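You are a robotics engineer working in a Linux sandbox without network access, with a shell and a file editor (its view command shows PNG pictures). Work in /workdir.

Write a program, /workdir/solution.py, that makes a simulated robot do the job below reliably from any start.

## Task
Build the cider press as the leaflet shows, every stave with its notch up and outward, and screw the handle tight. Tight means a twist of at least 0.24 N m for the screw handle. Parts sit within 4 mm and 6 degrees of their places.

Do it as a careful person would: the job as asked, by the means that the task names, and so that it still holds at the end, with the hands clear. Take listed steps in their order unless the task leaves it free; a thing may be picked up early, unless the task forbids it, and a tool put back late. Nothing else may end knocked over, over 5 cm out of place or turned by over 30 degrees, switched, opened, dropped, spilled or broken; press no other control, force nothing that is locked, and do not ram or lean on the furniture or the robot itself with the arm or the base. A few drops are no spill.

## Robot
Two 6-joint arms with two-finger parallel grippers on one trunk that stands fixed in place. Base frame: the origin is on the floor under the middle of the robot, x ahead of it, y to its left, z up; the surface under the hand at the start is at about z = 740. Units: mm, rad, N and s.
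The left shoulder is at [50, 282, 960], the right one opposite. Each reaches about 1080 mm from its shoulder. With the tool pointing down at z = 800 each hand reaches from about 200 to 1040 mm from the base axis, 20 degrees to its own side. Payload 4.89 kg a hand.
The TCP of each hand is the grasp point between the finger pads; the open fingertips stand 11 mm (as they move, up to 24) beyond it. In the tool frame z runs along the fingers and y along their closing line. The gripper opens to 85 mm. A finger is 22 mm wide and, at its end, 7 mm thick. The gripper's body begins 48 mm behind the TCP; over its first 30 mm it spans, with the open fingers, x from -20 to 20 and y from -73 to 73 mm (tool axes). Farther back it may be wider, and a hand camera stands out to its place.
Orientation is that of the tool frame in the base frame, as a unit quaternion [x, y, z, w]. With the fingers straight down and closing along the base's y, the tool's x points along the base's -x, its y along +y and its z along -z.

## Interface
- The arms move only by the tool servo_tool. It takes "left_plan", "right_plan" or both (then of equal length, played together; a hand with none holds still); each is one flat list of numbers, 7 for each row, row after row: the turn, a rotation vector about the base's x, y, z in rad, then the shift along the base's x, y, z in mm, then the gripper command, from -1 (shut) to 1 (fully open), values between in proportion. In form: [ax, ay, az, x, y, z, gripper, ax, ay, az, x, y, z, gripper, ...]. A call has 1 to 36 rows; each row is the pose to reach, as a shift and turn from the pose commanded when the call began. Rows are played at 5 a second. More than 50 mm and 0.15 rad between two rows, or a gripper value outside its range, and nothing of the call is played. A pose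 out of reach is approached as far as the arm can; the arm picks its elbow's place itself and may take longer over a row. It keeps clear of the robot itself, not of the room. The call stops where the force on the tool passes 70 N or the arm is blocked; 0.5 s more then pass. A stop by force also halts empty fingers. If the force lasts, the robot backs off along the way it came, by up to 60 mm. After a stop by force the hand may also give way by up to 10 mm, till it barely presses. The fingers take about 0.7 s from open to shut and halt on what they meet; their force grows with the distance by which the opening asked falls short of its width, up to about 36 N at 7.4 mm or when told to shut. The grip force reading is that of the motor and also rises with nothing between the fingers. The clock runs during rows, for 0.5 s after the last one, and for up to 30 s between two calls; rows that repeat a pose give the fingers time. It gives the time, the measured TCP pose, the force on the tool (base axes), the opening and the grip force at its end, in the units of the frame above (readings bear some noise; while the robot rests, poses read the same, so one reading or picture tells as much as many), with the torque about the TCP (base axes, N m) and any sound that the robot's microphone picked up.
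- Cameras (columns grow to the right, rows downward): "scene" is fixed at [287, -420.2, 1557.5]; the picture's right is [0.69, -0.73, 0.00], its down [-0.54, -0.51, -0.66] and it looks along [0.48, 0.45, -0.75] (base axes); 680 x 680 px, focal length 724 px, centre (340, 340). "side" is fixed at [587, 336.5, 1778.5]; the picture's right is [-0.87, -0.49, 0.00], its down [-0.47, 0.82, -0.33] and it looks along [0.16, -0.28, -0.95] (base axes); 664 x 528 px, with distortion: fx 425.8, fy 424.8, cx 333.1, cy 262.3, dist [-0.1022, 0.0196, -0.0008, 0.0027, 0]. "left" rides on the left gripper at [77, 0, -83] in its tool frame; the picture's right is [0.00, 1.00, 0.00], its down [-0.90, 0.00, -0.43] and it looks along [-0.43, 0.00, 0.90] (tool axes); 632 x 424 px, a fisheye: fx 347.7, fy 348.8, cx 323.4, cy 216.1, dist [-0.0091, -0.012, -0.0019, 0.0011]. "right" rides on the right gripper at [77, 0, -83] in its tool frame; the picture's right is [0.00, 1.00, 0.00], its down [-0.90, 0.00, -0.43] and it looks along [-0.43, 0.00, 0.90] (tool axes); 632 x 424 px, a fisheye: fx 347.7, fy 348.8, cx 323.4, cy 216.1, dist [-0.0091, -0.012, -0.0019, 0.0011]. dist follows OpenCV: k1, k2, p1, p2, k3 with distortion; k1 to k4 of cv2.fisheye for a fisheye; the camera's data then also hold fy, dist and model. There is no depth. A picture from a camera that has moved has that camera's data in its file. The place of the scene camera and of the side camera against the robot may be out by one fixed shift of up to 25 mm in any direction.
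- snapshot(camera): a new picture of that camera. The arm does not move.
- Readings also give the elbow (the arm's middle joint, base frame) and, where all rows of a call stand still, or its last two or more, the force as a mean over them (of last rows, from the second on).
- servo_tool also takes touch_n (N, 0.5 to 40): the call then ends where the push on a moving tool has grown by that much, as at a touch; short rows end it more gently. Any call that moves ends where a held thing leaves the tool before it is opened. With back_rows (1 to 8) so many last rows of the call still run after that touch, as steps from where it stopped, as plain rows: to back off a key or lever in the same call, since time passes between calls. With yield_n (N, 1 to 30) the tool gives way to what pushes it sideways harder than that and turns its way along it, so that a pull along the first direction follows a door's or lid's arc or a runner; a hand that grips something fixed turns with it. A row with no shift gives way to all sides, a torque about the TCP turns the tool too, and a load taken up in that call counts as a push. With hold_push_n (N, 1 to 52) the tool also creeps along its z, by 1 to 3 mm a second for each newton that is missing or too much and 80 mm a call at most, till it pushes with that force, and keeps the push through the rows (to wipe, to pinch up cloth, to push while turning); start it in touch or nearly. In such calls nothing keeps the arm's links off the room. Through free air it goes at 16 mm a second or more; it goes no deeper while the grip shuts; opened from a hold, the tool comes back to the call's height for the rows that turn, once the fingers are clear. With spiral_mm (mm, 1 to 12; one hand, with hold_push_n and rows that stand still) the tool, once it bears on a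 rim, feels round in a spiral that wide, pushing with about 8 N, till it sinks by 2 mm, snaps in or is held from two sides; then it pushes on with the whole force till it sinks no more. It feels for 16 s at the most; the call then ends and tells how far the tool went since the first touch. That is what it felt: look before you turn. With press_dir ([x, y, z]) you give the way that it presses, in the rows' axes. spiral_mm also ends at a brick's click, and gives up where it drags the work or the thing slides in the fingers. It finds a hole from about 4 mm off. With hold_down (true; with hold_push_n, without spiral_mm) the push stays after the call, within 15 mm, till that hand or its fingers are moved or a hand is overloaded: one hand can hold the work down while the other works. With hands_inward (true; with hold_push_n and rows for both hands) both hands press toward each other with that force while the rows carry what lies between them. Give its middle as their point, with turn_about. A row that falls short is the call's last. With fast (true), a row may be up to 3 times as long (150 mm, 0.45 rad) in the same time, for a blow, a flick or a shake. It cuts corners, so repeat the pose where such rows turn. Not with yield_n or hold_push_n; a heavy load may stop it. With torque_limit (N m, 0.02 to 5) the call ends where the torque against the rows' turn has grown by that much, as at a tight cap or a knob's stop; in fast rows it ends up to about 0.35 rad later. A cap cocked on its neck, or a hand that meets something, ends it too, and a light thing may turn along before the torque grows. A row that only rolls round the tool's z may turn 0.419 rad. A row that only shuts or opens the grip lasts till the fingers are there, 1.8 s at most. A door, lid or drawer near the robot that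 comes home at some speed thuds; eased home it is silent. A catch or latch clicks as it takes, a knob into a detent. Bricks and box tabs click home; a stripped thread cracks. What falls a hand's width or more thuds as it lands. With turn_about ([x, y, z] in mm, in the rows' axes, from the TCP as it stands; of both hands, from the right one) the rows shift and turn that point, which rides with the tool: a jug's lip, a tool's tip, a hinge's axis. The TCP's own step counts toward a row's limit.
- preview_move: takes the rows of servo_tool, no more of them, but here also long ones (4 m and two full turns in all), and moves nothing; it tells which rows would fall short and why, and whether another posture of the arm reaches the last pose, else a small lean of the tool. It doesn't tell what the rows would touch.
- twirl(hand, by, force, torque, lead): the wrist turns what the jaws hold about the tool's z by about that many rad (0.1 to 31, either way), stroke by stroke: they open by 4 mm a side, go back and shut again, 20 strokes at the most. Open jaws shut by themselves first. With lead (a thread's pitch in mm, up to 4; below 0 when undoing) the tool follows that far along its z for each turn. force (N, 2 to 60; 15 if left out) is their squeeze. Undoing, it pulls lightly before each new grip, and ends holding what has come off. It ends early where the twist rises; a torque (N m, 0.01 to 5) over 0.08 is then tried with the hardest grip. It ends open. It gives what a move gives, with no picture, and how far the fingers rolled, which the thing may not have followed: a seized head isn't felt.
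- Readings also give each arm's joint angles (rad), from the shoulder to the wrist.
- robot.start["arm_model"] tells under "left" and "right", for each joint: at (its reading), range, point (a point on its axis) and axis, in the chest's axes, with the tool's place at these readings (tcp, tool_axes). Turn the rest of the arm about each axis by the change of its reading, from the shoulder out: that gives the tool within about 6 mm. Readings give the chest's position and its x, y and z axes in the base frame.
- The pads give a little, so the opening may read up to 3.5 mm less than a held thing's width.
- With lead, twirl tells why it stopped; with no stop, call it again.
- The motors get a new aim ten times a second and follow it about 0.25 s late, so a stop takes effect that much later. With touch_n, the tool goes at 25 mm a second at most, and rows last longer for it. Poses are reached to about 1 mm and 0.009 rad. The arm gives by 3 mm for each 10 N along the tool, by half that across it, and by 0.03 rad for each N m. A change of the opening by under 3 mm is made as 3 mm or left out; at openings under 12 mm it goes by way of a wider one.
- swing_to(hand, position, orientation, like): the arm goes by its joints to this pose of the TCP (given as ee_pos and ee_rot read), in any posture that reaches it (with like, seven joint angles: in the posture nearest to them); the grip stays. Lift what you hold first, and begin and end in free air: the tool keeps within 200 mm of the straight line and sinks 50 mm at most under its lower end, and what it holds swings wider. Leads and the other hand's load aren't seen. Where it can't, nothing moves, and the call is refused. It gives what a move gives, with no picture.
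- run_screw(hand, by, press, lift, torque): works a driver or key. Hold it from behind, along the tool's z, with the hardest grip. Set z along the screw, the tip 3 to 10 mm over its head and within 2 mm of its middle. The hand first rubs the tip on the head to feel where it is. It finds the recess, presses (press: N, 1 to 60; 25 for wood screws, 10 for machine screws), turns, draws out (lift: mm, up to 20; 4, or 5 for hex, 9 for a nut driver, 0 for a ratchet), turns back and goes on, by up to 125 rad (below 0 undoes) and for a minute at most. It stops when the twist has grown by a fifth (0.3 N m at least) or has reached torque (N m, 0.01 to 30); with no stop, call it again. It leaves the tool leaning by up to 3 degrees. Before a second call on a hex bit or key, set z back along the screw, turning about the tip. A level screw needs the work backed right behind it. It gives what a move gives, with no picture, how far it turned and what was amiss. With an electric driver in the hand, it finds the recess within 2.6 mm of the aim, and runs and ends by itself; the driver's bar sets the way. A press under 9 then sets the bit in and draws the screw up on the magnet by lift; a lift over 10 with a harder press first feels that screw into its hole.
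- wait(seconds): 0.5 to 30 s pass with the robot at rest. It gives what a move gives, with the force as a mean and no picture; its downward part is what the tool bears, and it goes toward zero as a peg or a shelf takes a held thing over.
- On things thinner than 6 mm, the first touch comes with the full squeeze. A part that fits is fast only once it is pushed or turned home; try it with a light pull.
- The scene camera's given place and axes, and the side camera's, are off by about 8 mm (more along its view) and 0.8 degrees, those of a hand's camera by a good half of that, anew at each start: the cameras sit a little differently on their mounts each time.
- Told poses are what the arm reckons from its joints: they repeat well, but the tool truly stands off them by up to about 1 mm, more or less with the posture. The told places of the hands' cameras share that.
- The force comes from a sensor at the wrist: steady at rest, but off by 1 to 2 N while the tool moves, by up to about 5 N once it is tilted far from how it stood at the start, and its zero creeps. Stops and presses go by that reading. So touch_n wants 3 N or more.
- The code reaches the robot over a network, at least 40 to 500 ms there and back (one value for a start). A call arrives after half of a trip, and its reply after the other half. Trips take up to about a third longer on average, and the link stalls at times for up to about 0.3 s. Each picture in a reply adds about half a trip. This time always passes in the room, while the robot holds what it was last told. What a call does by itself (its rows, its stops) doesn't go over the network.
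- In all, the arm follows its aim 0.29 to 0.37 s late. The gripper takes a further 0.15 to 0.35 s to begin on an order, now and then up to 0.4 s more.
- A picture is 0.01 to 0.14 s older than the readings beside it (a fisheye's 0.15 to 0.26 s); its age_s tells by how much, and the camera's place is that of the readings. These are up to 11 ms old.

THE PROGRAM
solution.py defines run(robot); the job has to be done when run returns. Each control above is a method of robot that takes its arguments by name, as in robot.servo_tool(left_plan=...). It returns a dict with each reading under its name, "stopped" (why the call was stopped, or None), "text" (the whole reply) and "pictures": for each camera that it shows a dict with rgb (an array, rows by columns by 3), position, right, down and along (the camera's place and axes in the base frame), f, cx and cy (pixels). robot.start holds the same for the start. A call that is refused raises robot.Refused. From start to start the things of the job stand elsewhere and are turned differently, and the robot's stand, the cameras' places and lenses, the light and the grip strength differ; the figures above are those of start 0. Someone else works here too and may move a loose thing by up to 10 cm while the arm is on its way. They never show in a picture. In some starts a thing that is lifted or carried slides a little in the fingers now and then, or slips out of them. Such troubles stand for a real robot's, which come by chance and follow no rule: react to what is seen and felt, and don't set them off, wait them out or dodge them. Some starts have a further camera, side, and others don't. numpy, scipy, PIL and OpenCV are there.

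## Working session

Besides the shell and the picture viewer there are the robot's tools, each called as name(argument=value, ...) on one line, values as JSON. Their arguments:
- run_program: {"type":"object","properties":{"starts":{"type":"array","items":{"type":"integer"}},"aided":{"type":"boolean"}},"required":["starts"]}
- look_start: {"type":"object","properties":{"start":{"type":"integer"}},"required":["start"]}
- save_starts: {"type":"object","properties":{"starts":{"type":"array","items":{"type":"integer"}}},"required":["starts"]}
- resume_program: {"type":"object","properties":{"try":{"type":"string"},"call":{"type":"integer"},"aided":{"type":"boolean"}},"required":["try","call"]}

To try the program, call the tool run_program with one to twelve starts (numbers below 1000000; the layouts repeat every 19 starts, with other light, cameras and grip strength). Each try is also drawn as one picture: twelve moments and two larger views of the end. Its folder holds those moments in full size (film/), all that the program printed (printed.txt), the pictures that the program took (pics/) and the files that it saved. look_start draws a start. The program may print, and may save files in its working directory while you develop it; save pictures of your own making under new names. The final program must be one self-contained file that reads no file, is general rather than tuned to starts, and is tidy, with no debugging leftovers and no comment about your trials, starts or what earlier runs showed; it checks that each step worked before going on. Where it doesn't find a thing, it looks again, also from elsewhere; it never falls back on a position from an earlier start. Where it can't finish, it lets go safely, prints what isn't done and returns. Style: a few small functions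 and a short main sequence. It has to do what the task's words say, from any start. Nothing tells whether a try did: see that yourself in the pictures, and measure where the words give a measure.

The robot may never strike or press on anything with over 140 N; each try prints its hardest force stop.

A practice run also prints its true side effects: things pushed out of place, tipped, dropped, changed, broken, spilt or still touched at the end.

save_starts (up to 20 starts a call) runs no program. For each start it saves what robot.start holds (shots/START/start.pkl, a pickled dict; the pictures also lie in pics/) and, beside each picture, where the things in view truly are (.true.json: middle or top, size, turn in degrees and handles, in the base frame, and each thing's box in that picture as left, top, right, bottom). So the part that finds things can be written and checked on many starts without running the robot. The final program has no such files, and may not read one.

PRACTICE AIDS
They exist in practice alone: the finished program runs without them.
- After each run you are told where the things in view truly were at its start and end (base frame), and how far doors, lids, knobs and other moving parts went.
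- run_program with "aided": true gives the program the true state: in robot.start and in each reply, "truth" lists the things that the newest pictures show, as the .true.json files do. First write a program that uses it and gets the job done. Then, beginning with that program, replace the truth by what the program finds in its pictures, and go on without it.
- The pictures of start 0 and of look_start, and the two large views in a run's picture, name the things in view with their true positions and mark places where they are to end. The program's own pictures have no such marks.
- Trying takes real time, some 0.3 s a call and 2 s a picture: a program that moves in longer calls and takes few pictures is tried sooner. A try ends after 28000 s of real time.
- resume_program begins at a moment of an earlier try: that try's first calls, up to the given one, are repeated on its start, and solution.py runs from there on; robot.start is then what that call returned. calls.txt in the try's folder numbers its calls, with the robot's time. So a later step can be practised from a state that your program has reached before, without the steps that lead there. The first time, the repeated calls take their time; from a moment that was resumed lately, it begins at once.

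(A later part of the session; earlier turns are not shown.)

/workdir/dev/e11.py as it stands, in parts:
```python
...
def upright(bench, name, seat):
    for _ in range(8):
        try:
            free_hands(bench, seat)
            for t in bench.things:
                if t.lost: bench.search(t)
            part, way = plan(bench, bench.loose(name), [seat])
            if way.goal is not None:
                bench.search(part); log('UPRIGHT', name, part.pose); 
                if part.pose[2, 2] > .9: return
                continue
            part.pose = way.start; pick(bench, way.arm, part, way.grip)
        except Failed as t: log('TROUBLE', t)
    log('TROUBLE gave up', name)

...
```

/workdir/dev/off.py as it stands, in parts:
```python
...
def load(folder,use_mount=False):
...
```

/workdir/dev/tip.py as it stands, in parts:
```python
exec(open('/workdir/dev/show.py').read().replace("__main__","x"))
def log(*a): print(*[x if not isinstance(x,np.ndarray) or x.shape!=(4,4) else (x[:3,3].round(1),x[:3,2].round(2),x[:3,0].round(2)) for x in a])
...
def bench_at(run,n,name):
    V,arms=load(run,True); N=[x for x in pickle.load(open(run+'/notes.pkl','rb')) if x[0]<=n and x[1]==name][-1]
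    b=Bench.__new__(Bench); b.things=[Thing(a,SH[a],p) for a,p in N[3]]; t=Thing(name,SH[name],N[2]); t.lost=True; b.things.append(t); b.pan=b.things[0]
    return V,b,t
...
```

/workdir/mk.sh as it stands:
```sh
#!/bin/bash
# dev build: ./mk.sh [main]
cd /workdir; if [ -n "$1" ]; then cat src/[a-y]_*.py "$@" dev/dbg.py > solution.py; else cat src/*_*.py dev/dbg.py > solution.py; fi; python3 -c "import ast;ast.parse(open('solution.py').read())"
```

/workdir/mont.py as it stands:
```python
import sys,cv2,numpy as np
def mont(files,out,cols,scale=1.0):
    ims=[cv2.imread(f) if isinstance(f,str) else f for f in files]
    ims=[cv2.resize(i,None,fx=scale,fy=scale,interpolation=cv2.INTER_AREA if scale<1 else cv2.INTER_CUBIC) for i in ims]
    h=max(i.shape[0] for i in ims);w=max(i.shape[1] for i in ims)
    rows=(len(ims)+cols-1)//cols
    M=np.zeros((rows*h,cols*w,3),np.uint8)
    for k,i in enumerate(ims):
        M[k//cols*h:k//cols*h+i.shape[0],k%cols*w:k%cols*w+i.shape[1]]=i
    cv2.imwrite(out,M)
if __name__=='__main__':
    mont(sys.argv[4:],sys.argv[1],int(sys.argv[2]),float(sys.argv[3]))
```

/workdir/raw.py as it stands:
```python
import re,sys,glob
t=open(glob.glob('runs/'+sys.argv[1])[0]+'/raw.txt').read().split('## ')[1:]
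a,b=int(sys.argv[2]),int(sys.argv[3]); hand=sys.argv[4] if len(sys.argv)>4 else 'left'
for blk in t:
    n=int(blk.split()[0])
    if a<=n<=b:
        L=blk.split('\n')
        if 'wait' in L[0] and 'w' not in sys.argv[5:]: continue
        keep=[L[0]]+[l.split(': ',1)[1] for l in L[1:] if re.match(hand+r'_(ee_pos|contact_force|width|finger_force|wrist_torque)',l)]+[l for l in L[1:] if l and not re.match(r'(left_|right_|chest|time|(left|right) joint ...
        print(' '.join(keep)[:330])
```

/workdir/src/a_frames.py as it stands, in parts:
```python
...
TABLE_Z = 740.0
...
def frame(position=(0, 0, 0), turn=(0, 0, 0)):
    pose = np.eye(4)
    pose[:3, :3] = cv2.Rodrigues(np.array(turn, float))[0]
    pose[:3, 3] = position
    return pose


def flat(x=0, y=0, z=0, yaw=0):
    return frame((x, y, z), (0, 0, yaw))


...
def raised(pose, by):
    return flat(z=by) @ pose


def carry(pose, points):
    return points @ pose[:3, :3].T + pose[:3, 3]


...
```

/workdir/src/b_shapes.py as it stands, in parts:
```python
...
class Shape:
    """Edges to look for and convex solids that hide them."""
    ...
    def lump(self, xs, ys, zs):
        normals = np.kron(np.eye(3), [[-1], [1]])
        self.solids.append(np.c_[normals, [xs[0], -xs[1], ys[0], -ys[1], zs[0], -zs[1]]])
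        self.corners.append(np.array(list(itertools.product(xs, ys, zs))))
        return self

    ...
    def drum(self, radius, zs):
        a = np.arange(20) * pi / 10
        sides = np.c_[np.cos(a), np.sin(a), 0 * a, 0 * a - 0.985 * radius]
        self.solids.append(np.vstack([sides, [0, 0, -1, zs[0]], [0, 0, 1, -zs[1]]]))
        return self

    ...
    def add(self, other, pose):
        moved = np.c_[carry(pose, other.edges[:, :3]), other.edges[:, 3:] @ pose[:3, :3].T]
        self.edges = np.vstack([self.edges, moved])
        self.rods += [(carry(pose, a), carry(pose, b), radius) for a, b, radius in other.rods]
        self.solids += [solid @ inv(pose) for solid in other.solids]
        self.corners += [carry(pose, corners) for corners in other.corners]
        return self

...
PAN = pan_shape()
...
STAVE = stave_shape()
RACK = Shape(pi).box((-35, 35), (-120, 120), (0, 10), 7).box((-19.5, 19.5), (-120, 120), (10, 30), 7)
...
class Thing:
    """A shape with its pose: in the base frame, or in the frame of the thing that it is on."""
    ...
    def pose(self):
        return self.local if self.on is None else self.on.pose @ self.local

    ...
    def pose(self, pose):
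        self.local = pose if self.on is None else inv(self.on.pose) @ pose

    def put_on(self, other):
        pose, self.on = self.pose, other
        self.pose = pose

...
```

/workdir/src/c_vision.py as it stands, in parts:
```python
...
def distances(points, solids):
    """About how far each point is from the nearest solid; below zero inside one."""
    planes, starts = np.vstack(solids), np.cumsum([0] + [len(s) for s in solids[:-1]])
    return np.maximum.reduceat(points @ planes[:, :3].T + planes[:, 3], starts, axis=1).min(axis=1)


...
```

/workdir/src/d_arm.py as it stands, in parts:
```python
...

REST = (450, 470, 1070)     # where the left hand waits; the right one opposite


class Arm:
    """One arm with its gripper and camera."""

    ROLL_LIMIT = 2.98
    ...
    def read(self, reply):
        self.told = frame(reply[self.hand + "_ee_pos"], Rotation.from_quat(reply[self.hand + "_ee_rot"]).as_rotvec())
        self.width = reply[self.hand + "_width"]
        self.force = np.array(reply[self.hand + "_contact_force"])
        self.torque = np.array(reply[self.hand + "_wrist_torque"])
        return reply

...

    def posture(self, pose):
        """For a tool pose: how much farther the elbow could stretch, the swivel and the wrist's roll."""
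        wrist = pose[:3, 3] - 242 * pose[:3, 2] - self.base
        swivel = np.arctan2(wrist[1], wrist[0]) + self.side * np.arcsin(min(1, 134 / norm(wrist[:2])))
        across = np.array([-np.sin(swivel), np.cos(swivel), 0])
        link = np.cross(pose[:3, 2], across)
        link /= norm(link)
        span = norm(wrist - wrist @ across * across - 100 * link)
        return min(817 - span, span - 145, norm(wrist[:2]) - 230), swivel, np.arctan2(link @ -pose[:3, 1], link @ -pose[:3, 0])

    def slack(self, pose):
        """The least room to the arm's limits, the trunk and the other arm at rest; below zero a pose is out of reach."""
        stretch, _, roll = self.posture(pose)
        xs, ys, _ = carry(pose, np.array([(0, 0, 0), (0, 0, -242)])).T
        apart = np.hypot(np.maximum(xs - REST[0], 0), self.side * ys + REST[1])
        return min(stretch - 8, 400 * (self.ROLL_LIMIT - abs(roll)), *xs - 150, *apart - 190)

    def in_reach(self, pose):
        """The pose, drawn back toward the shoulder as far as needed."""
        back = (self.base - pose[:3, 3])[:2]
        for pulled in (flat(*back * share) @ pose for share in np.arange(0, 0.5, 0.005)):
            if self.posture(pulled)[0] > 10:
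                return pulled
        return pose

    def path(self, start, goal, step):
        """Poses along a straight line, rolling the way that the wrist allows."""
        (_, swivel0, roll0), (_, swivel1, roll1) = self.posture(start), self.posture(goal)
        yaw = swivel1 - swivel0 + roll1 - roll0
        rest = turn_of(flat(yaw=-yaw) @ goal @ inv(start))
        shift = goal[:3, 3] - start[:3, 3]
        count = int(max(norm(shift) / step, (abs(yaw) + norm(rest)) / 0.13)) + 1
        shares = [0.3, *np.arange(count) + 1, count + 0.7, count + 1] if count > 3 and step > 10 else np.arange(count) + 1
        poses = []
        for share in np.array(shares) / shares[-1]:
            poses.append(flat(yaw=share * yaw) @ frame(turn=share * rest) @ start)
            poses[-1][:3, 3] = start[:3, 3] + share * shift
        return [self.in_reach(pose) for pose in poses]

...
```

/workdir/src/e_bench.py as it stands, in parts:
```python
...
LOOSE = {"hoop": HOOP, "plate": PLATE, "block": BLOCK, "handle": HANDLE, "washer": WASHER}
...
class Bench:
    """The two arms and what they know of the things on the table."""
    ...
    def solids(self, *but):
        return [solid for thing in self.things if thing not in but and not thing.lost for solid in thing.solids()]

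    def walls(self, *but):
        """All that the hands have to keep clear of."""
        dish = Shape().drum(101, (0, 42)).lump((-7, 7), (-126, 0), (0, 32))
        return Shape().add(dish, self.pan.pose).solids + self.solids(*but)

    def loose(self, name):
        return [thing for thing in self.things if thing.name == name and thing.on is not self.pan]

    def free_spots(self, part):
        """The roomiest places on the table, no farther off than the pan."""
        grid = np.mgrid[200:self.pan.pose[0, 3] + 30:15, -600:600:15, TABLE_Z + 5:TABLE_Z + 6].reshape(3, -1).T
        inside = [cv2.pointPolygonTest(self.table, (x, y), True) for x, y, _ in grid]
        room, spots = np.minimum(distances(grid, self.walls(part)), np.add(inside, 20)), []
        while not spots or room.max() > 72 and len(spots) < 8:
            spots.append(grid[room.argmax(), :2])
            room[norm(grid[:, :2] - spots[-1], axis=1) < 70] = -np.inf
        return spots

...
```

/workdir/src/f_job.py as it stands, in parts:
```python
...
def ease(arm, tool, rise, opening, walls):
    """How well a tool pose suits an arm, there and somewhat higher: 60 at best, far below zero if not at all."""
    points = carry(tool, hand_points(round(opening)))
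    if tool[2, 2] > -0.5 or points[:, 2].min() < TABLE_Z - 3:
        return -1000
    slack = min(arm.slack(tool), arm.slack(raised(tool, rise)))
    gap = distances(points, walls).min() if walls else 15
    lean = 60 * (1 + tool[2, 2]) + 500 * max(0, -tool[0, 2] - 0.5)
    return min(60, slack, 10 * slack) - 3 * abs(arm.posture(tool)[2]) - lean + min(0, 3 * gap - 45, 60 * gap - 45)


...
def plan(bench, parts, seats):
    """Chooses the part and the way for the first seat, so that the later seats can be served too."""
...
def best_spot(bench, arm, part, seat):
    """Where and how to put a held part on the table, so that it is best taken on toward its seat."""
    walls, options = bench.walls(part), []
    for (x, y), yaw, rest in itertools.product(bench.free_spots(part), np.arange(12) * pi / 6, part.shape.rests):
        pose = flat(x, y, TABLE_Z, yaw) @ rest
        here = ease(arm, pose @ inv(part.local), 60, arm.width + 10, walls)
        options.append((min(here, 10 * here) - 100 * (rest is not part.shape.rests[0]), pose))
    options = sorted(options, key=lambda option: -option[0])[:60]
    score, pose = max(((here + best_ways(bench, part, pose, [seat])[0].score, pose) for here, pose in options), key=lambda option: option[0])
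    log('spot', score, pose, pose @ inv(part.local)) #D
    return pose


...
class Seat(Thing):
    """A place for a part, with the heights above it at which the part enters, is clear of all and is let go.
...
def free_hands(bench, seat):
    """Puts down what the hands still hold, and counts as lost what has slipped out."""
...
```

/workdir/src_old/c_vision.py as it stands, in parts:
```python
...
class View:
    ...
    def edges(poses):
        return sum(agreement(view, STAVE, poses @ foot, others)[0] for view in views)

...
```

View /workdir/v/a.png

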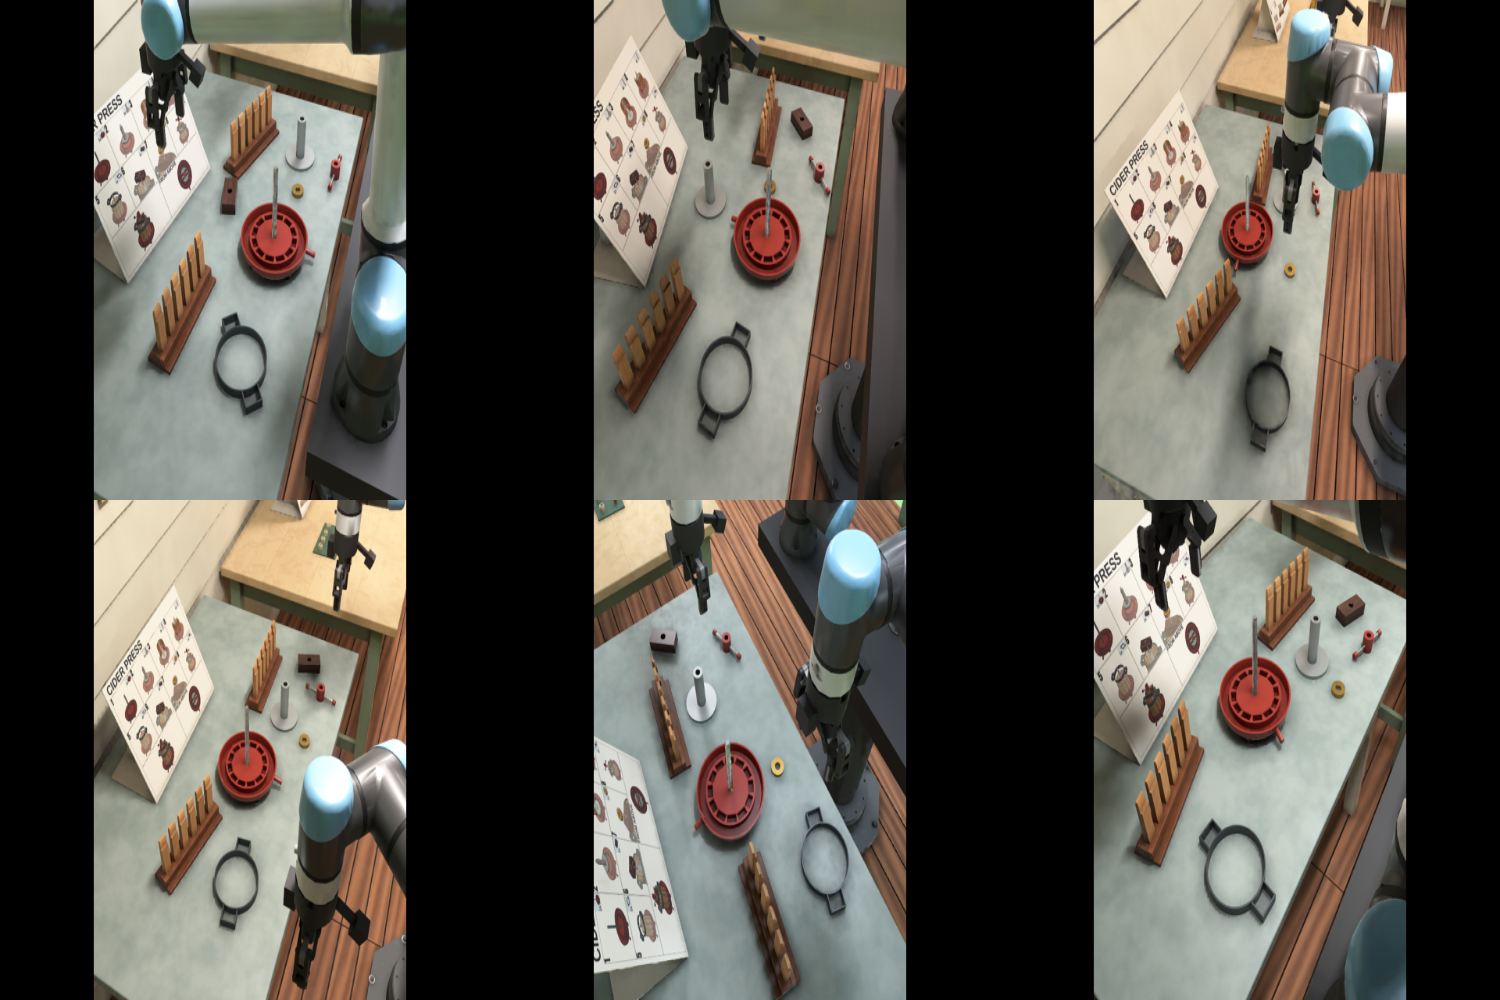

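```bash
cd /workdir && ls shots | tr '\n' ' '; cat > /tmp/top.py <<'EOF'
import pickle,glob,cv2,numpy as np,json
ims=[]
for s in range(19):
    try: st=pickle.load(open('/workdir/shots/%d/start.pkl'%s,'rb'))
    except Exception: continue
    xs,ys=np.meshgrid(np.arange(1300,100,-4.),np.arange(800,-800,-4.),indexing='ij'); P=np.dstack([xs,ys,0*xs+740])
    p=st['pictures']['scene']; d=P-np.array(p['position']); c=np.dstack([d@np.array(p[k]) for k in('right','down','along')])
    u=(c[...,:2]/np.maximum(c[...,2:],1)*p['f']+[p['cx'],p['cy']]).astype(np.float32)
    im=cv2.remap(p['rgb'],u,None,cv2.INTER_LINEAR)
    for x in range(200,1300,200): cv2.putText(im,str(x),(0,(1300-x)//4+4),0,.35,(255,255,0),1); im[(1300-x)//4,30::4]=(0,255,255)
    im[::4,200]=(0,255,255); cv2.putText(im,str(s),(360,20),0,.6,(255,255,0),2); ims.append(im)
ims+=[0*ims[0]]*(20-len(ims))
cv2.imwrite('/workdir/v/a.png',np.vstack([np.hstack(ims[i:i+5]) for i in range(0,20,5)])[...,::-1])
EOF
python3 /tmp/top.py
```

```text
0 1 10 11 12 13 14 15 16 17 18 2 3 4 5 6 7 8 9 
```

View /workdir/v/a.png

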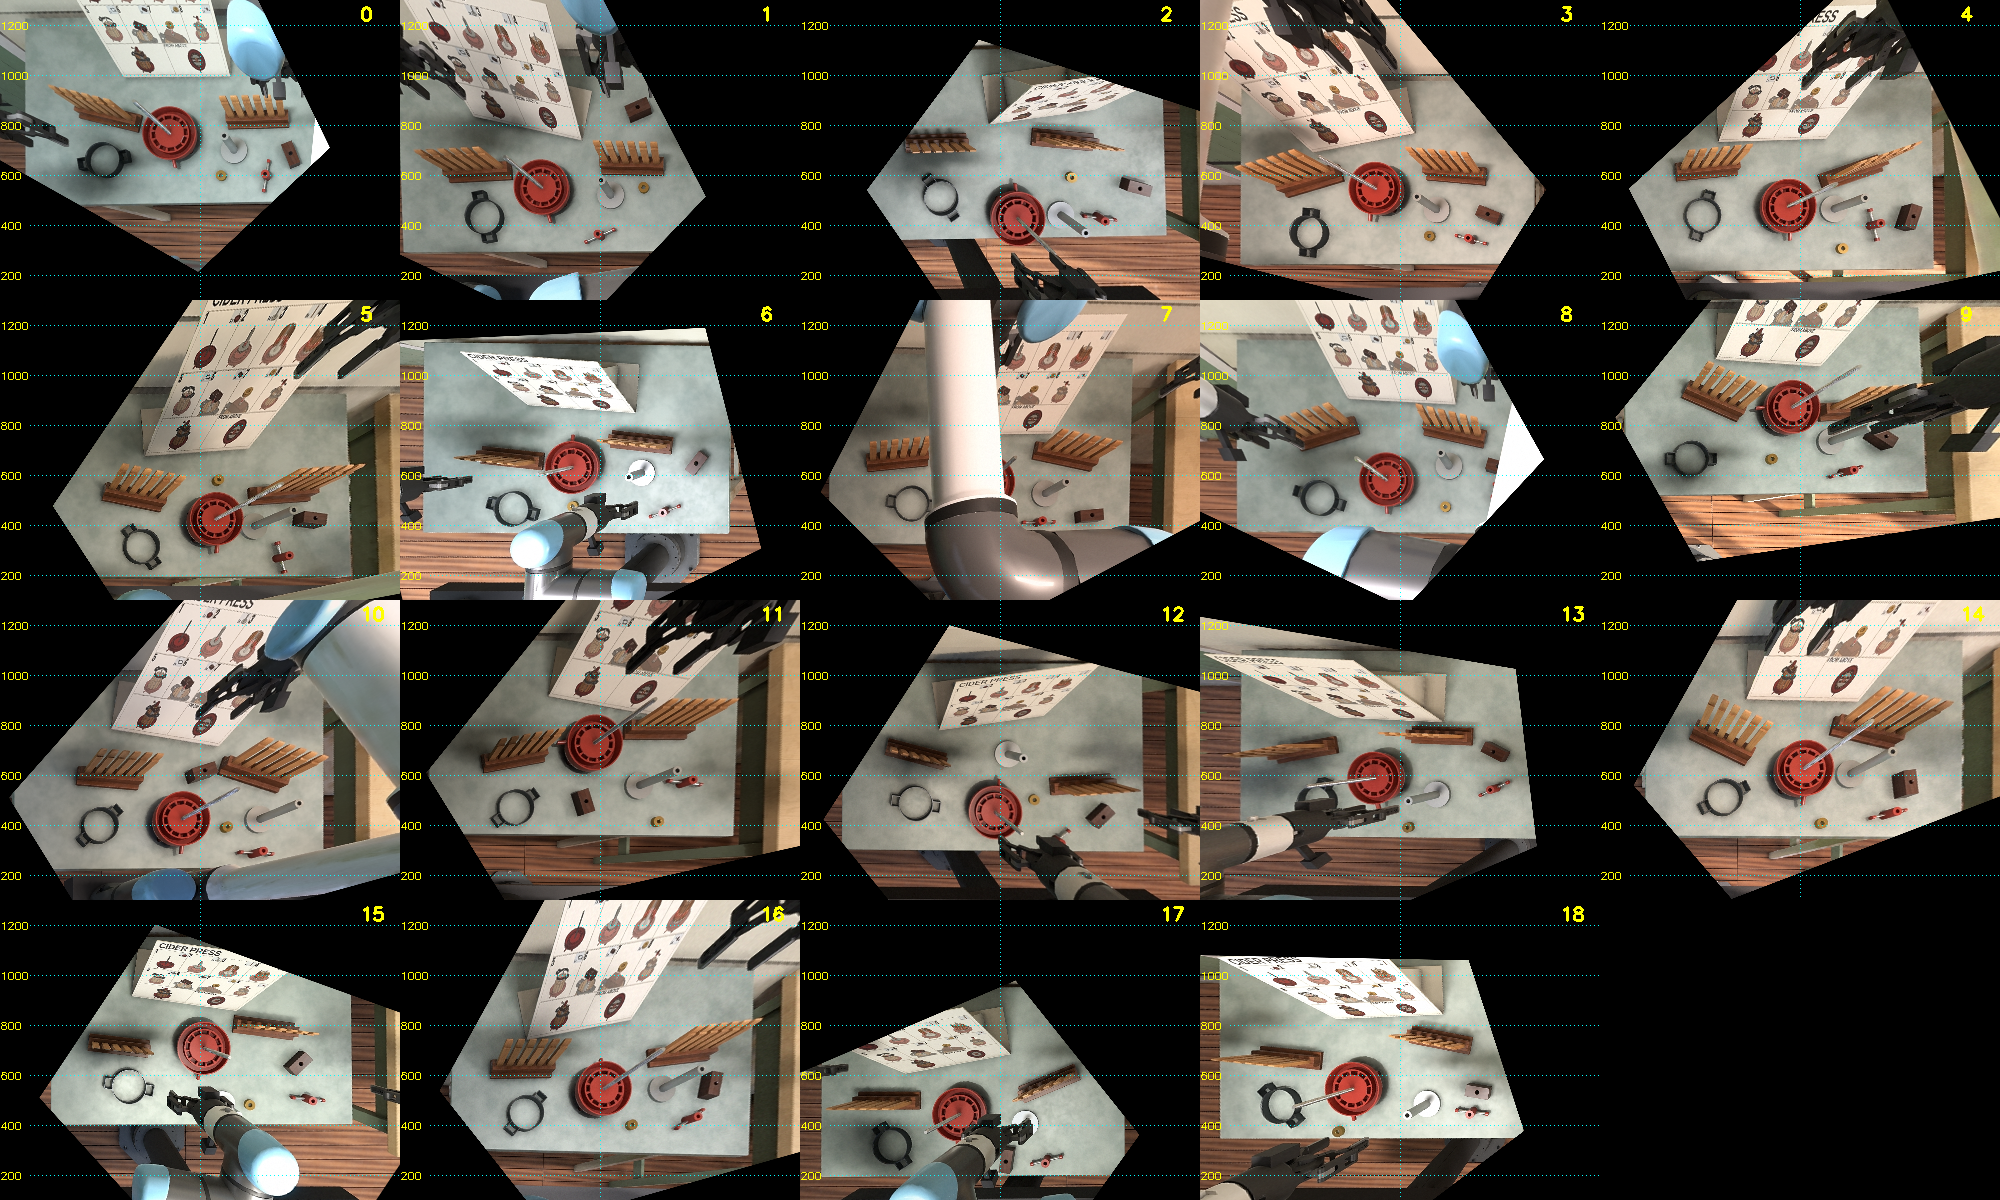

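```bash
cd /workdir && cat > /tmp/fk.py <<'EOF'
exec(open('/workdir/dev/off.py').read())
st=pickle.load(open('/workdir/shots/10/start.pkl','rb')); m=st['arm_model']['left']
def fk(q):
    T=np.eye(4); pts=[]
    for at,p,a,x in zip(m['at'],m['point'],m['axis'],q):
        pts.append(carry(T,np.array(p))+st['chest position']); T=T@frame(p)@frame(turn=np.array(a)*(x-at))@frame(-np.array(p))
    return np.array(pts),carry(T,np.array(m['tcp']))+st['chest position']
A=Arm.__new__(Arm); A.side=1; A.base=np.add(st['chest position'],m['point'][0])
for q,pos,rot in (([0.531,0.609,0,1.993,2.96,0.653,-1.127],[403.9,-159.7,869.4],[0.704,0.538,-0.369,0.281]),([1.131,0.532,0,1.681,1.689,2.192,-0.791],[286.2,-46.1,871.4],[0.799,0.462,0.333,-0.192])):
    print(*fk(q)); pose=frame(pos,Rotation.from_quat(rot).as_rotvec()); s,sw,r=A.posture(pose); across=np.array([-np.sin(sw),np.cos(sw),0]); link=np.cross(pose[:3,2],across); link/=norm(link); w=pose[:3,3]-242*pose[:3,2]; print('wrist',w,'w1',w-100*link,'across',across,'base',A.base)
EOF
python3 /tmp/fk.py; grep -A9 -E '^## (53|54) ' runs/021_start50/raw.txt | grep -E '^##|left_(ee|cont|joint|elbow)|reach|stopped' | cut -c1-260;  grep -A14 -E '^## (53|54) ' runs/021_start50/raw.txt | grep -iE 'stop|reach'|cut -c1-300; grep -B1 -A14 '^## 53 ' runs/021_start50/raw.txt | head -3
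```

```text
[[  60.1   419.9   959.9 ]
 [  -9.76  300.9   959.9 ]
 [  -9.76  300.9   959.9 ]
 [ 266.24  290.77 1308.52]
 [ 439.87  188.77  972.28]
 [ 375.58   79.26  972.29]
 [ 434.41  -47.53  950.46]] [ 403.42 -160.15  869.7 ]
wrist [ 456.45   32.1  1007.3 ] w1 [375.68  79.47 972.2 ] across [0.51 0.86 0.  ] base [ 60.1 419.9 959.9]
[[  60.1   419.9   959.9 ]
 [ -64.75  361.13  959.9 ]
 [ -64.75  361.13  959.9 ]
 [ 145.59  221.85 1326.19]
 [ 279.19  -62.15 1091.44]
 [ 164.3  -116.23 1091.43]
 [ 236.44 -132.95  970.89]] [286.67 -45.56 870.87]
wrist [ 200.32 -194.87 1041.86] w1 [ 163.54 -116.42 1091.8 ] across [0.91 0.42 0.  ] base [ 60.1 419.9 959.9]
## 53 servo_tool {'touch_n': 6}
left_ee_pos: [382.2, -185.3, 817.7]
left_ee_rot: [0.868, 0.319, -0.354, 0.141]
left_contact_force: [-1.6, 1.3, 3.0]
left_joint angles: [0.628, 0.702, 0.0, 1.646, 2.142, 0.81, -1.892]
left_elbow: [278.0, 253.0, 1285.2]
## 54 servo_tool {'touch_n': 6}
left_ee_pos: [388.0, -183.6, 815.1]
left_ee_rot: [0.868, 0.32, -0.35, 0.145]
left_contact_force: [-1.6, 2.1, 3.1]
left_joint angles: [0.62, 0.707, 0.0, 1.646, 2.154, 0.813, -1.894]
left_elbow: [279.9, 253.9, 1282.9]
chest axes: [[1.0, 0.0, 0.0], [0.0, 1.0, 0.0], [0.0, 0.0, 1.0]]
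## 53 servo_tool {'touch_n': 6}
time_s: 128.4
```

```bash
cd /workdir && cat >> /tmp/fk.py <<'EOF'
print(*fk([0.628, 0.702, 0.0, 1.646, 2.142, 0.81, -1.892]))
EOF
python3 /tmp/fk.py | tail -7; sed -n '/^## 53 /,/^## 55 /p' runs/021_start50/raw.txt | grep -vE '^(right_|chest|left_j|left_el|left_fi|left_wi)' | cut -c1-250; sed -n '53,56p' runs/021_start50/calls.txt | cut -c1-250; python3 raw.py 021_start50 48 53 left
```

```text
[[  60.1   419.9   959.9 ]
 [ -20.96  308.22  959.9 ]
 [ -20.96  308.22  959.9 ]
 [ 278.11  253.01 1284.44]
 [ 504.18   88.83 1009.58]
 [ 429.59  -13.94 1009.58]
 [ 456.24 -118.64  918.25]] [ 381.7  -185.6   817.62]
## 53 servo_tool {'touch_n': 6}
time_s: 128.4
left_ee_pos: [382.2, -185.3, 817.7]
left_ee_rot: [0.868, 0.319, -0.354, 0.141]
left_contact_force: [-1.6, 1.3, 3.0]
left_wrist_torque: [0.11, -0.37, 0.22]
left joints allow a turn about the tool's z of: [1.047, -4.887]
the left forearm leant on something, up to 77 N
hardest press of base, trunk or arm so far: 76 N
stops so far: 1
stopped in row 5 (left hand): the arm was blocked (forearm on something outside); the commanded pose is now the measured one
## 54 servo_tool {'touch_n': 6}
time_s: 131.8
left_ee_pos: [388.0, -183.6, 815.1]
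left_ee_rot: [0.868, 0.32, -0.35, 0.145]
left_contact_force: [-1.6, 2.1, 3.1]
left_wrist_torque: [0.01, -0.37, 0.28]
left joints allow a turn about the tool's z of: [1.047, -4.887]
the left forearm leant on something, up to 81 N
hardest press of base, trunk or arm so far: 80 N
stops so far: 2
stopped in row 10 (left hand): the arm was blocked (forearm on something outside); the commanded pose is now the measured one
## 55 servo_tool {}
53 128.4 s servo_tool
54 131.8 s servo_tool
55 133.2 s servo_tool
56 141.3 s servo_tool
50 servo_tool {} [371.8, -187.0, 808.7] [-1.1, 1.1, 3.3] [0.14, -0.39, 0.18] 52.4 0.1
53 servo_tool {'touch_n': 6} [382.2, -185.3, 817.7] [-1.6, 1.3, 3.0] [0.11, -0.37, 0.22] 52.4 0.1 the left forearm leant on something, up to 77 N hardest press of base, trunk or arm so far: 76 N stops so far: 1 stopped in row 5 (left hand): the arm was blocked (forearm on something outside); the commanded pose is now the measure
```

```bash
cd /workdir && grep -c "leant" runs/*/raw.txt | grep -v ':0'; grep -h -A14 '^## 268 ' runs/021_start48/raw.txt | grep -i 'leant'; grep -hE 'hardest|stops so far' runs/*/raw.txt | sort | uniq -c | sort -rn | head; python3 - <<'EOF'
import pickle
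st=pickle.load(open('/workdir/shots/10/start.pkl','rb')); print(st['arm_model']['left']); print(st['text'][:1500] if 'text' in st else st.keys())
EOF
```

```text
runs/021_start48/raw.txt:3
runs/021_start50/raw.txt:2
    183 stops so far: 1, the hardest at 76 N
    124 stops so far: 2
    124 hardest press of base, trunk or arm so far: 80 N
    123 stops so far: 1, the hardest at 75 N
     21 stops so far: 1
      1 hardest press of base, trunk or arm so far: 76 N
{'at': [-0.03683, -0.05411, 0.0, 1.91498, 1.86052, 1.57097, -0.03683], 'range': [[-2.96706, 2.96706], [-1.65806, 1.95477], [0.0, 0.0], [0.03491, 2.86234], [-1.15192, 4.76475], [-2.96706, 2.96706], [-3.05433, 3.05433]], 'point': [[60.0, 420.0, 0.0], [65.1, 282.1, 0.0], [65.1, 282.1, 0.0], [37.3, 412.2, 424.4], [412.6, 426.0, 312.3], [417.3, 299.1, 312.3], [517.2, 302.7, 212.2]], 'axis': [[0.0, 0.0, -1.0], [-0.0368, 0.9993, 0.0], [0.0, 0.0, 0.0], [-0.0368, 0.9993, 0.0], [0.0368, -0.9993, 0.0], [0.9993, 0.0368, -0.0003], [0.0004, -0.0001, 1.0]], 'slides': [False, False, False, False, False, False, False], 'tcp': [517.2, 302.8, 70.2], 'tool_axes': [[-1.0, 0.0001, 0.0004], [0.0001, 1.0, 0.0001], [-0.0004, 0.0001, -1.0]]}
time_s: 0.0
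left_ee_pos: [517.1, 302.8, 1030.3]
left_ee_rot: [0.0, 1.0, 0.0, 0.0]
left_contact_force: [0.0, 0.0, 0.0]
left_wrist_torque: [0.0, 0.0, 0.0]
left_width: 85.2
left_finger_force: 0.1
left_joint angles: [-0.037, -0.054, 0.0, 1.915, 1.861, 1.571, -0.037]
left_elbow: [37.1, 412.0, 1383.9]
right_ee_pos: [622.1, -206.3, 1030.7]
right_ee_rot: [0.001, 1.0, 0.001, -0.001]
right_contact_force: [0.0, 0.0, 0.0]
right_wrist_torque: [0.0, 0.0, 0.0]
right_width: 85.2
right_finger_force: 0.0
right_joint angles: [0.138, 0.255, 0.0, 1.571, 1.824, 1.569, 0.14]
right_elbow: [165.0, -397.9, 1371.0]
chest position: [0.1, -0.1, 959.9]
chest axes: [[1.0, -0.0002, 0.0], [0.0002, 1.0, 0.0], [0.0, 0.0, 1.0]]
```

```bash
cd /workdir && grep -l 'the hardest at' runs/*/raw.txt; python3 - <<'EOF'
def sub(f,a,b):
    s=open(f).read(); assert s.count(a)==1,(f,a,s.count(a)); open(f,'w').write(s.replace(a,b))
f='src/d_arm.py'
s=open(f).read()
a=s.index('    def posture'); b=s.index('    def in_reach')
s=s[:a]+'''    def posture(self, pose):
        """How the arm stands at a tool pose."""
        wrist = pose[:3, 3] - 242 * pose[:3, 2] - self.base
        swivel = np.arctan2(wrist[1], wrist[0]) + self.side * np.arcsin(min(1, 134 / norm(wrist[:2])))
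        across = np.array([-np.sin(swivel), np.cos(swivel), 0])
        link = np.cross(pose[:3, 2], across)
        link /= norm(link)
        span = norm(wrist - wrist @ across * across - 100 * link)
        roll = np.arctan2(link @ -pose[:3, 1], link @ -pose[:3, 0])
        knuckle = self.base + wrist - 100 * link + np.outer(np.arange(-20, 141, 40), self.side * across)
        return Posture(min(817 - span, span - 145, norm(wrist[:2]) - 230), swivel, roll, knuckle)

    def slack(self, pose):
        """The least room to the arm's limits, the trunk and the resting arm; below zero a pose is out of reach."""
        posture, hand = self.posture(pose), carry(pose, np.array([(0, 0, 0), (0, 0, -242)]))[:, :2]
        other = np.linspace((50, 282), REST[:2], 4) * (1, -self.side)
        apart = norm(hand[:, None] - other, axis=2).min()
        return min(posture.stretch - 8, 400 * (self.ROLL_LIMIT - abs(posture.roll)), *hand[:, 0] - 150, apart - 210)

'''+s[b:]
open(f,'w').write(s)
sub(f,'''the right one opposite
''','''the right one opposite

# stretch: how much farther the elbow could go; swivel: about the upright at the shoulder; roll: of the last joint;
# knuckle: points along the axis at the forearm's end
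Posture = namedtuple("Posture", "stretch swivel roll knuckle")
''')
sub(f,'self.posture(pulled)[0] > 10','self.posture(pulled).stretch > 10')
sub(f,'''        (_, swivel0, roll0), (_, swivel1, roll1) = self.posture(start), self.posture(goal)
        yaw = swivel1 - swivel0 + roll1 - roll0
''','''        first, last = self.posture(start), self.posture(goal)
        yaw = last.swivel - first.swivel + last.roll - first.roll
''')
f='src/f_job.py'
sub(f,'''    slack = min(arm.slack(tool), arm.slack(raised(tool, rise)))
    gap = distances(points, walls).min() if walls else 15
''','''    posture, slack = arm.posture(tool), min(arm.slack(tool), arm.slack(raised(tool, rise)))
    gap = min(*distances(points, walls), *distances(posture.knuckle, walls) - 55) if walls else 15
''')
sub(f,'3 * abs(arm.posture(tool)[2])','3 * abs(posture.roll)')
sub(f,'''        options.append((min(here, 10 * here) - 100 * (rest is not part.shape.rests[0]), pose))
''','''        gap = distances(carry(pose, part.shape.edges[::5, :3]), walls).min()
        options.append((min(here, 10 * here) + 30 * min(0, gap - 20) - 100 * (rest is not part.shape.rests[0]), pose))
''')
f='src/e_bench.py'
sub(f,'''        """All that the hands have to keep clear of."""
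        dish = Shape().drum(101, (0, 42)).lump((-7, 7), (-126, 0), (0, 32))
        return Shape().add(dish, self.pan.pose).solids + self.solids(*but)
''','''        """All that the arms have to keep clear of. The leaflet leans back somewhere behind the parts."""
        dish = Shape().drum(101, (0, 42)).lump((-7, 7), (-126, 0), (0, 32))
        leaflet = Shape().lump((15, 300), (-330, 330), (0, 140)).lump((60, 300), (-330, 330), (0, 300))
        behind = flat(self.table[:, 0, 0].max(), self.table[:, 0, 1].mean(), TABLE_Z)
        return Shape().add(dish, self.pan.pose).add(leaflet, behind).solids + self.solids(*but)
''')
sub(f,'''        """The roomiest places on the table, no farther off than the pan."""
        grid = np.mgrid[200:self.pan.pose[0, 3] + 30:15, -600:600:15, TABLE_Z + 5:TABLE_Z + 6].reshape(3, -1).T
''','''        """The roomiest places on the table."""
        grid = np.mgrid[200:900:15, -600:600:15, TABLE_Z + 5:TABLE_Z + 6].reshape(3, -1).T
''')
sub(f,'room.max() > 72 and len(spots) < 8','room.max() > 50 and len(spots) < 12')
sub(f,'axis=1) < 70]','axis=1) < 60]')
sub(f,'self.table[:, 0, 1].mean()','np.mean([rack.pose[1, 3] for rack in self.loose("rack")])')
EOF
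cat > dev/plans.py <<'EOF'
"""offline: plan all 17 steps for the 19 layouts from truth; print the worst scores"""
exec(open('/workdir/dev/off.py').read())
import json
def log(*a): pass
def bench_of(run):
    N=pickle.load(open(run+'/notes.pkl','rb')); n=[x for x in N if x[1]=='washer'][0]; T=n[3]+[(n[1],n[2])]
    if len(T)!=20: return None
    b=Bench.__new__(Bench); b.arms=[]
    for h,s in (('left',1),('right',-1)):
        A=Arm.__new__(Arm); A.hand=h; A.side=s; A.base=np.array([60,420*s,960.]); b.arms.append(A)
    SH=dict(LOOSE,pan=PAN,rack=RACK,stave=STAVE); b.things=[Thing(a,SH[a],p) for a,p in T]; b.pan=b.things[0]
    for t in b.things:
        if t.name=='rack': r=t
        if t.name=='stave': t.put_on(r)
    b.table=cv2.convexHull(np.vstack([carry(t.pose,t.shape.edges[:,:3]) for t in b.things])[:,:2].astype(np.float32))
    return b
def truth_bench(s):
    T={}
    for f in glob.glob('/workdir/shots/%d/pics/*.true.json'%s):
        J=json.load(open(f)); J=J if isinstance(J,list) else J.get('things',J)
        for t in J: T[(t['name'],tuple(t.get('middle',t.get('top'))))]=t
    return T
def plan_all(b):
    pan=b.pan; sockets=[Seat(pan,flat(yaw=k*pi/6)@flat(60.5,0,24),16,125) for k in range(12)]
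    steps=[("plate",[Seat(pan,flat(z=40),160,175)]),*[("stave",sockets[k:]) for k in range(12)],("hoop",[Seat(pan,flat(z=116),20,100)]),("block",[Seat(pan,flat(z=144),56,70)]),("washer",[Seat(pan,flat(z=172),28,45)]),("handle",[Seat(pan,flat(z=193),7,24)])]
    s=''
    for name,seats in steps:
        part,way=plan(b,b.loose(name),seats); s+=' %s%.0f%s'%(way.arm.hand[0],way.score,'' if way.goal is not None else 'D')
        part.on=pan; part.local=seats[0].local
    return s
if __name__=='__main__':
    seen=set()
    for run in sorted(glob.glob('/workdir/runs/0*start*'),reverse=True):
        k=int(run.split('start')[1])%19
        if k in seen: continue
        try: b=bench_of(run)
        except Exception as e: b=None
        if b: seen.add(k); print('%2d'%k,plan_all(b),'spots',len(b.free_spots(None)),flush=True)
    print(sorted(set(range(19))-seen))
EOF
time python3 dev/plans.py
```

```text
runs/007_start1/raw.txt
runs/007_start2/raw.txt
runs/007_start3/raw.txt
12  r50 l59 r64 r64 r64 r64 r63 r62 l60 l59 l65 l66 l65 l64 r63 r63 r62 spots 12
10  r51 r60 r55 r56 l59 l66 l65 l65 l65 l64 r57 r65 r63 l63 r45 r65 r52 spots 12
 9  r54 r59 l44 l55 r50 r54 r49 l14 l60 l66 l66 r60 r65 l61 r54 l61 l9 spots 12
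 0  r54 r50 r56 r52 l60 l66 l65 l65 l65 r65 r65 l56 r56 l64 r56 r61 l17 spots 12
14  r54 l60 l60 l60 l66 l66 l66 r57 r66 r66 r65 r64 r62 l64 r62 r62 r64 spots 12
16  r54 l65 r57 r57 l58 r58 r58 l58 l63 l64 l65 r64 r64 l62 r62 r65 r63 spots 12
13  r54 l58 l58 l58 r33 r36 r39 l64 l64 l65 r43 r58 r63 l62 r61 r64 r63 spots 12
11  r54 r58 r64 r30 l50 l56 l58 l65 l64 l64 r31 r29 r28 l61 l63 r65 r57 spots 12
 1  r54 r59 l59 r56 r55 l66 l65 l65 l65 l64 r59 r65 r63 l61 r-121D r65 r60 spots 12
 7  l25 l-168 l-472 l-138D l-115 l-254D l-67 l-127D l-156D l-172 l-151D l-269D l-190D l-175 l63 r65 r64 spots 12
 6  l24 l-241 l-265D l-170 l-203 l-147D l-150 l-172D r-167 l-479 r-182D l-192 l-93 l-186 l61 l65 r64 spots 12
 3  l25 l-532 l-185 l-159 l-135 l-136 r-205D l-291D l-137 l-120D l-125D l-194D l-208D l-130 l61 r65 r51 spots 12
 2  r23 r-203D r-269D r-102 r-155D l-154D r-190 r-192D r-243 l-365D r-186D r-200D r-207 r-230 r61 r65 r63 spots 12
[4, 5, 8, 15, 17, 18]
real	0m43.920s
user	0m44.526s
sys	0m0.890s
```

```bash
cd /workdir && python3 - <<'EOF'
def sub(f,a,b):
    s=open(f).read(); assert s.count(a)==1,(f,a,s.count(a)); open(f,'w').write(s.replace(a,b))
f='src/e_bench.py'
s=open(f).read()
a=s.index('        """All that the arms have'); b=s.index('    def loose')
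s=s[:a]+'''        """All that the arms have to keep clear of."""
        dish = Shape().drum(101, (0, 42)).lump((-7, 7), (-126, 0), (0, 32))
        return Shape().add(dish, self.pan.pose).solids + self.solids(*but)

'''+s[b:]
open(f,'w').write(s)
sub(f,'''        """The roomiest places on the table."""
        grid = np.mgrid[200:900:15,''','''        """The roomiest places on the table, no farther off than the racks, behind which the leaflet stands."""
        far = min(rack.pose[0, 3] for rack in self.loose("rack"))
        grid = np.mgrid[200:far:15,''')
sub('dev/plans.py',"if len(T)!=20: return None","if len(T)!=20 or n[0]>30: return None")
EOF
python3 dev/plans.py; python3 - <<'EOF'
s=open('/workdir/dev/e11.py').read()
s=s.replace("    log('TROUBLE gave up', name)","    log('TROUBLE gave up', name); free_hands(bench, seat)")
open('/workdir/dev/e11.py','w').write(s)
EOF
./mk.sh dev/e11.py
```

```text
12  r50 l59 r64 r64 r64 r64 r63 r62 l60 l59 l65 l66 l65 l64 r63 r63 r62 spots 12
10  r51 r60 r55 r56 l59 l66 l65 l65 l65 l64 r57 r65 r63 l63 l61 r65 r52 spots 12
 9  r54 r59 l44 l55 r50 r54 r49 l14 l60 l66 l66 r60 r65 l61 r54 l61 l9 spots 12
 0  r54 r50 r56 r52 l60 l66 l65 l65 l65 r65 r65 l56 r56 l64 r56 r61 l17 spots 12
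14  r54 l60 l60 l60 l66 l66 l66 r66 r66 r66 r65 r64 r62 l64 r62 r62 r64 spots 12
16  r54 l65 r57 r57 l58 r58 r58 l58 l63 l64 l65 r64 r64 l62 r62 r65 r63 spots 12
13  r54 r59 l58 l58 l64 l65 r65 r65 l58 l64 r65 r64 r63 l62 r61 r64 r63 spots 12
11  r54 r58 r59 r63 r56 l57 l58 l65 l64 l64 l64 r65 r65 l61 l63 r65 r57 spots 12
 1  r54 r59 l59 r56 r55 l66 l65 l65 l65 l64 r59 r65 r63 l61 r61 r65 r60 spots 12
[2, 3, 4, 5, 6, 7, 8, 15, 17, 18]
```

run_program(starts=[48,43])

```text
start 48: the program ran to its end; ended at 727 s after 356 calls; force stops 0; side effects: none; picture: runs/022_start48/film.png
truly, at the start (base frame, mm): cider press pan middle [368.0, 135.0, 840.0], turned -85.0 degrees; basket stave middle [569.0, 483.0, 806.0], turned 174.0 degrees; basket stave middle [565.0, 445.0, 806.0], turned 174.0 degrees; basket stave middle [561.0, 407.0, 806.0], turned 174.0 degrees; basket stave middle [558.0, 369.0, 806.0], turned 174.0 degrees; basket stave middle [554.0, 332.0, 806.0], turned 174.0 degrees; basket stave middle [550.0, 294.0, 806.0], turned 174.0 degrees; basket stave middle [597.0, -71.0, 806.0], turned 161.0 degrees; basket stave middle [585.0, -107.0, 806.0], turned 161.0 degrees; basket stave middle [573.0, -143.0, 806.0], turned 161.0 degrees; basket stave middle [561.0, -179.0, 806.0], turned 161.0 degrees; basket stave middle [548.0, -215.0, 806.0], turned 161.0 degrees; basket stave middle [536.0, -251.0, 806.0], turned 161.0 degrees; basket hoop middle [373.0, 423.0, 750.0], turned -48.0 degrees; pressing plate middle [394.0, -194.0, 792.0], turned 55.0 degrees; pressing block middle [569.0, 38.0, 754.0], turned 107.0 degrees
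truly, at the end (base frame, mm): cider press pan middle [368.0, 135.0, 840.0], turned -85.0 degrees; basket stave middle [569.0, 483.0, 806.0], turned 174.0 degrees; basket stave middle [565.0, 445.0, 806.0], turned 174.0 degrees; basket stave middle [561.0, 407.0, 806.0], turned 174.0 degrees; basket stave middle [558.0, 369.0, 806.0], turned 174.0 degrees; basket stave middle [554.0, 332.0, 806.0], turned 174.0 degrees; basket stave middle [550.0, 294.0, 806.0], turned 174.0 degrees; basket stave middle [597.0, -71.0, 806.0], turned 161.0 degrees; basket stave middle [585.0, -107.0, 806.0], turned 161.0 degrees; basket stave middle [573.0, -143.0, 806.0], turned 161.0 degrees; basket stave middle [561.0, -179.0, 806.0], turned 161.0 degrees; basket stave middle [548.0, -215.0, 806.0], turned 161.0 degrees; basket stave middle [536.0, -251.0, 806.0], turned 161.0 degrees; basket hoop middle [373.0, 423.0, 750.0], turned -48.0 degrees; pressing plate middle [455.0, -120.0, 792.0], turned -44.0 degrees; pressing block middle [319.0, 286.0, 762.0], turned 60.0 degrees

start 43: the program ran to its end; ended at 494 s after 253 calls; force stops 0; side effects: none; picture: runs/022_start43/film.png
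truly, at the start (base frame, mm): cider press pan middle [407.0, -12.0, 840.0], turned -81.0 degrees; basket stave middle [548.0, 377.0, 806.0], turned 168.0 degrees; basket stave middle [540.0, 340.0, 806.0], turned 168.0 degrees; basket stave middle [532.0, 303.0, 806.0], turned 168.0 degrees; basket stave middle [524.0, 265.0, 806.0], turned 168.0 degrees; basket stave middle [517.0, 228.0, 806.0], turned 168.0 degrees; basket stave middle [509.0, 191.0, 806.0], turned 168.0 degrees; basket stave middle [532.0, -208.0, 806.0], turned -176.0 degrees; basket stave middle [534.0, -246.0, 806.0], turned -176.0 degrees; basket stave middle [537.0, -284.0, 806.0], turned -176.0 degrees; basket stave middle [539.0, -322.0, 806.0], turned -176.0 degrees; basket stave middle [542.0, -360.0, 806.0], turned -176.0 degrees; basket stave middle [544.0, -398.0, 806.0], turned -176.0 degrees; basket hoop middle [328.0, 255.0, 750.0], turned 36.0 degrees; pressing plate middle [410.0, -200.0, 792.0], turned -90.0 degrees; pressing block middle [429.0, -409.0, 754.0], turned 82.0 degrees
truly, at the end (base frame, mm): cider press pan middle [407.0, -12.0, 840.0], turned -81.0 degrees; basket stave middle [548.0, 377.0, 806.0], turned 168.0 degrees; basket stave middle [540.0, 340.0, 806.0], turned 168.0 degrees; basket stave middle [532.0, 303.0, 806.0], turned 168.0 degrees; basket stave middle [524.0, 265.0, 806.0], turned 168.0 degrees; basket stave middle [517.0, 228.0, 806.0], turned 168.0 degrees; basket stave middle [509.0, 191.0, 806.0], turned 168.0 degrees; basket stave middle [532.0, -208.0, 806.0], turned -176.0 degrees; basket stave middle [534.0, -246.0, 806.0], turned -176.0 degrees; basket stave middle [537.0, -284.0, 806.0], turned -176.0 degrees; basket stave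 middle [539.0, -322.0, 806.0], turned -176.0 degrees; basket stave middle [542.0, -360.0, 806.0], turned -176.0 degrees; basket stave middle [544.0, -398.0, 806.0], turned -176.0 degrees; basket hoop middle [328.0, 255.0, 750.0], turned 36.0 degrees; pressing plate middle [410.0, -200.0, 792.0], turned -90.0 degrees; pressing block middle [465.0, -372.0, 754.0], turned 82.0 degrees
```

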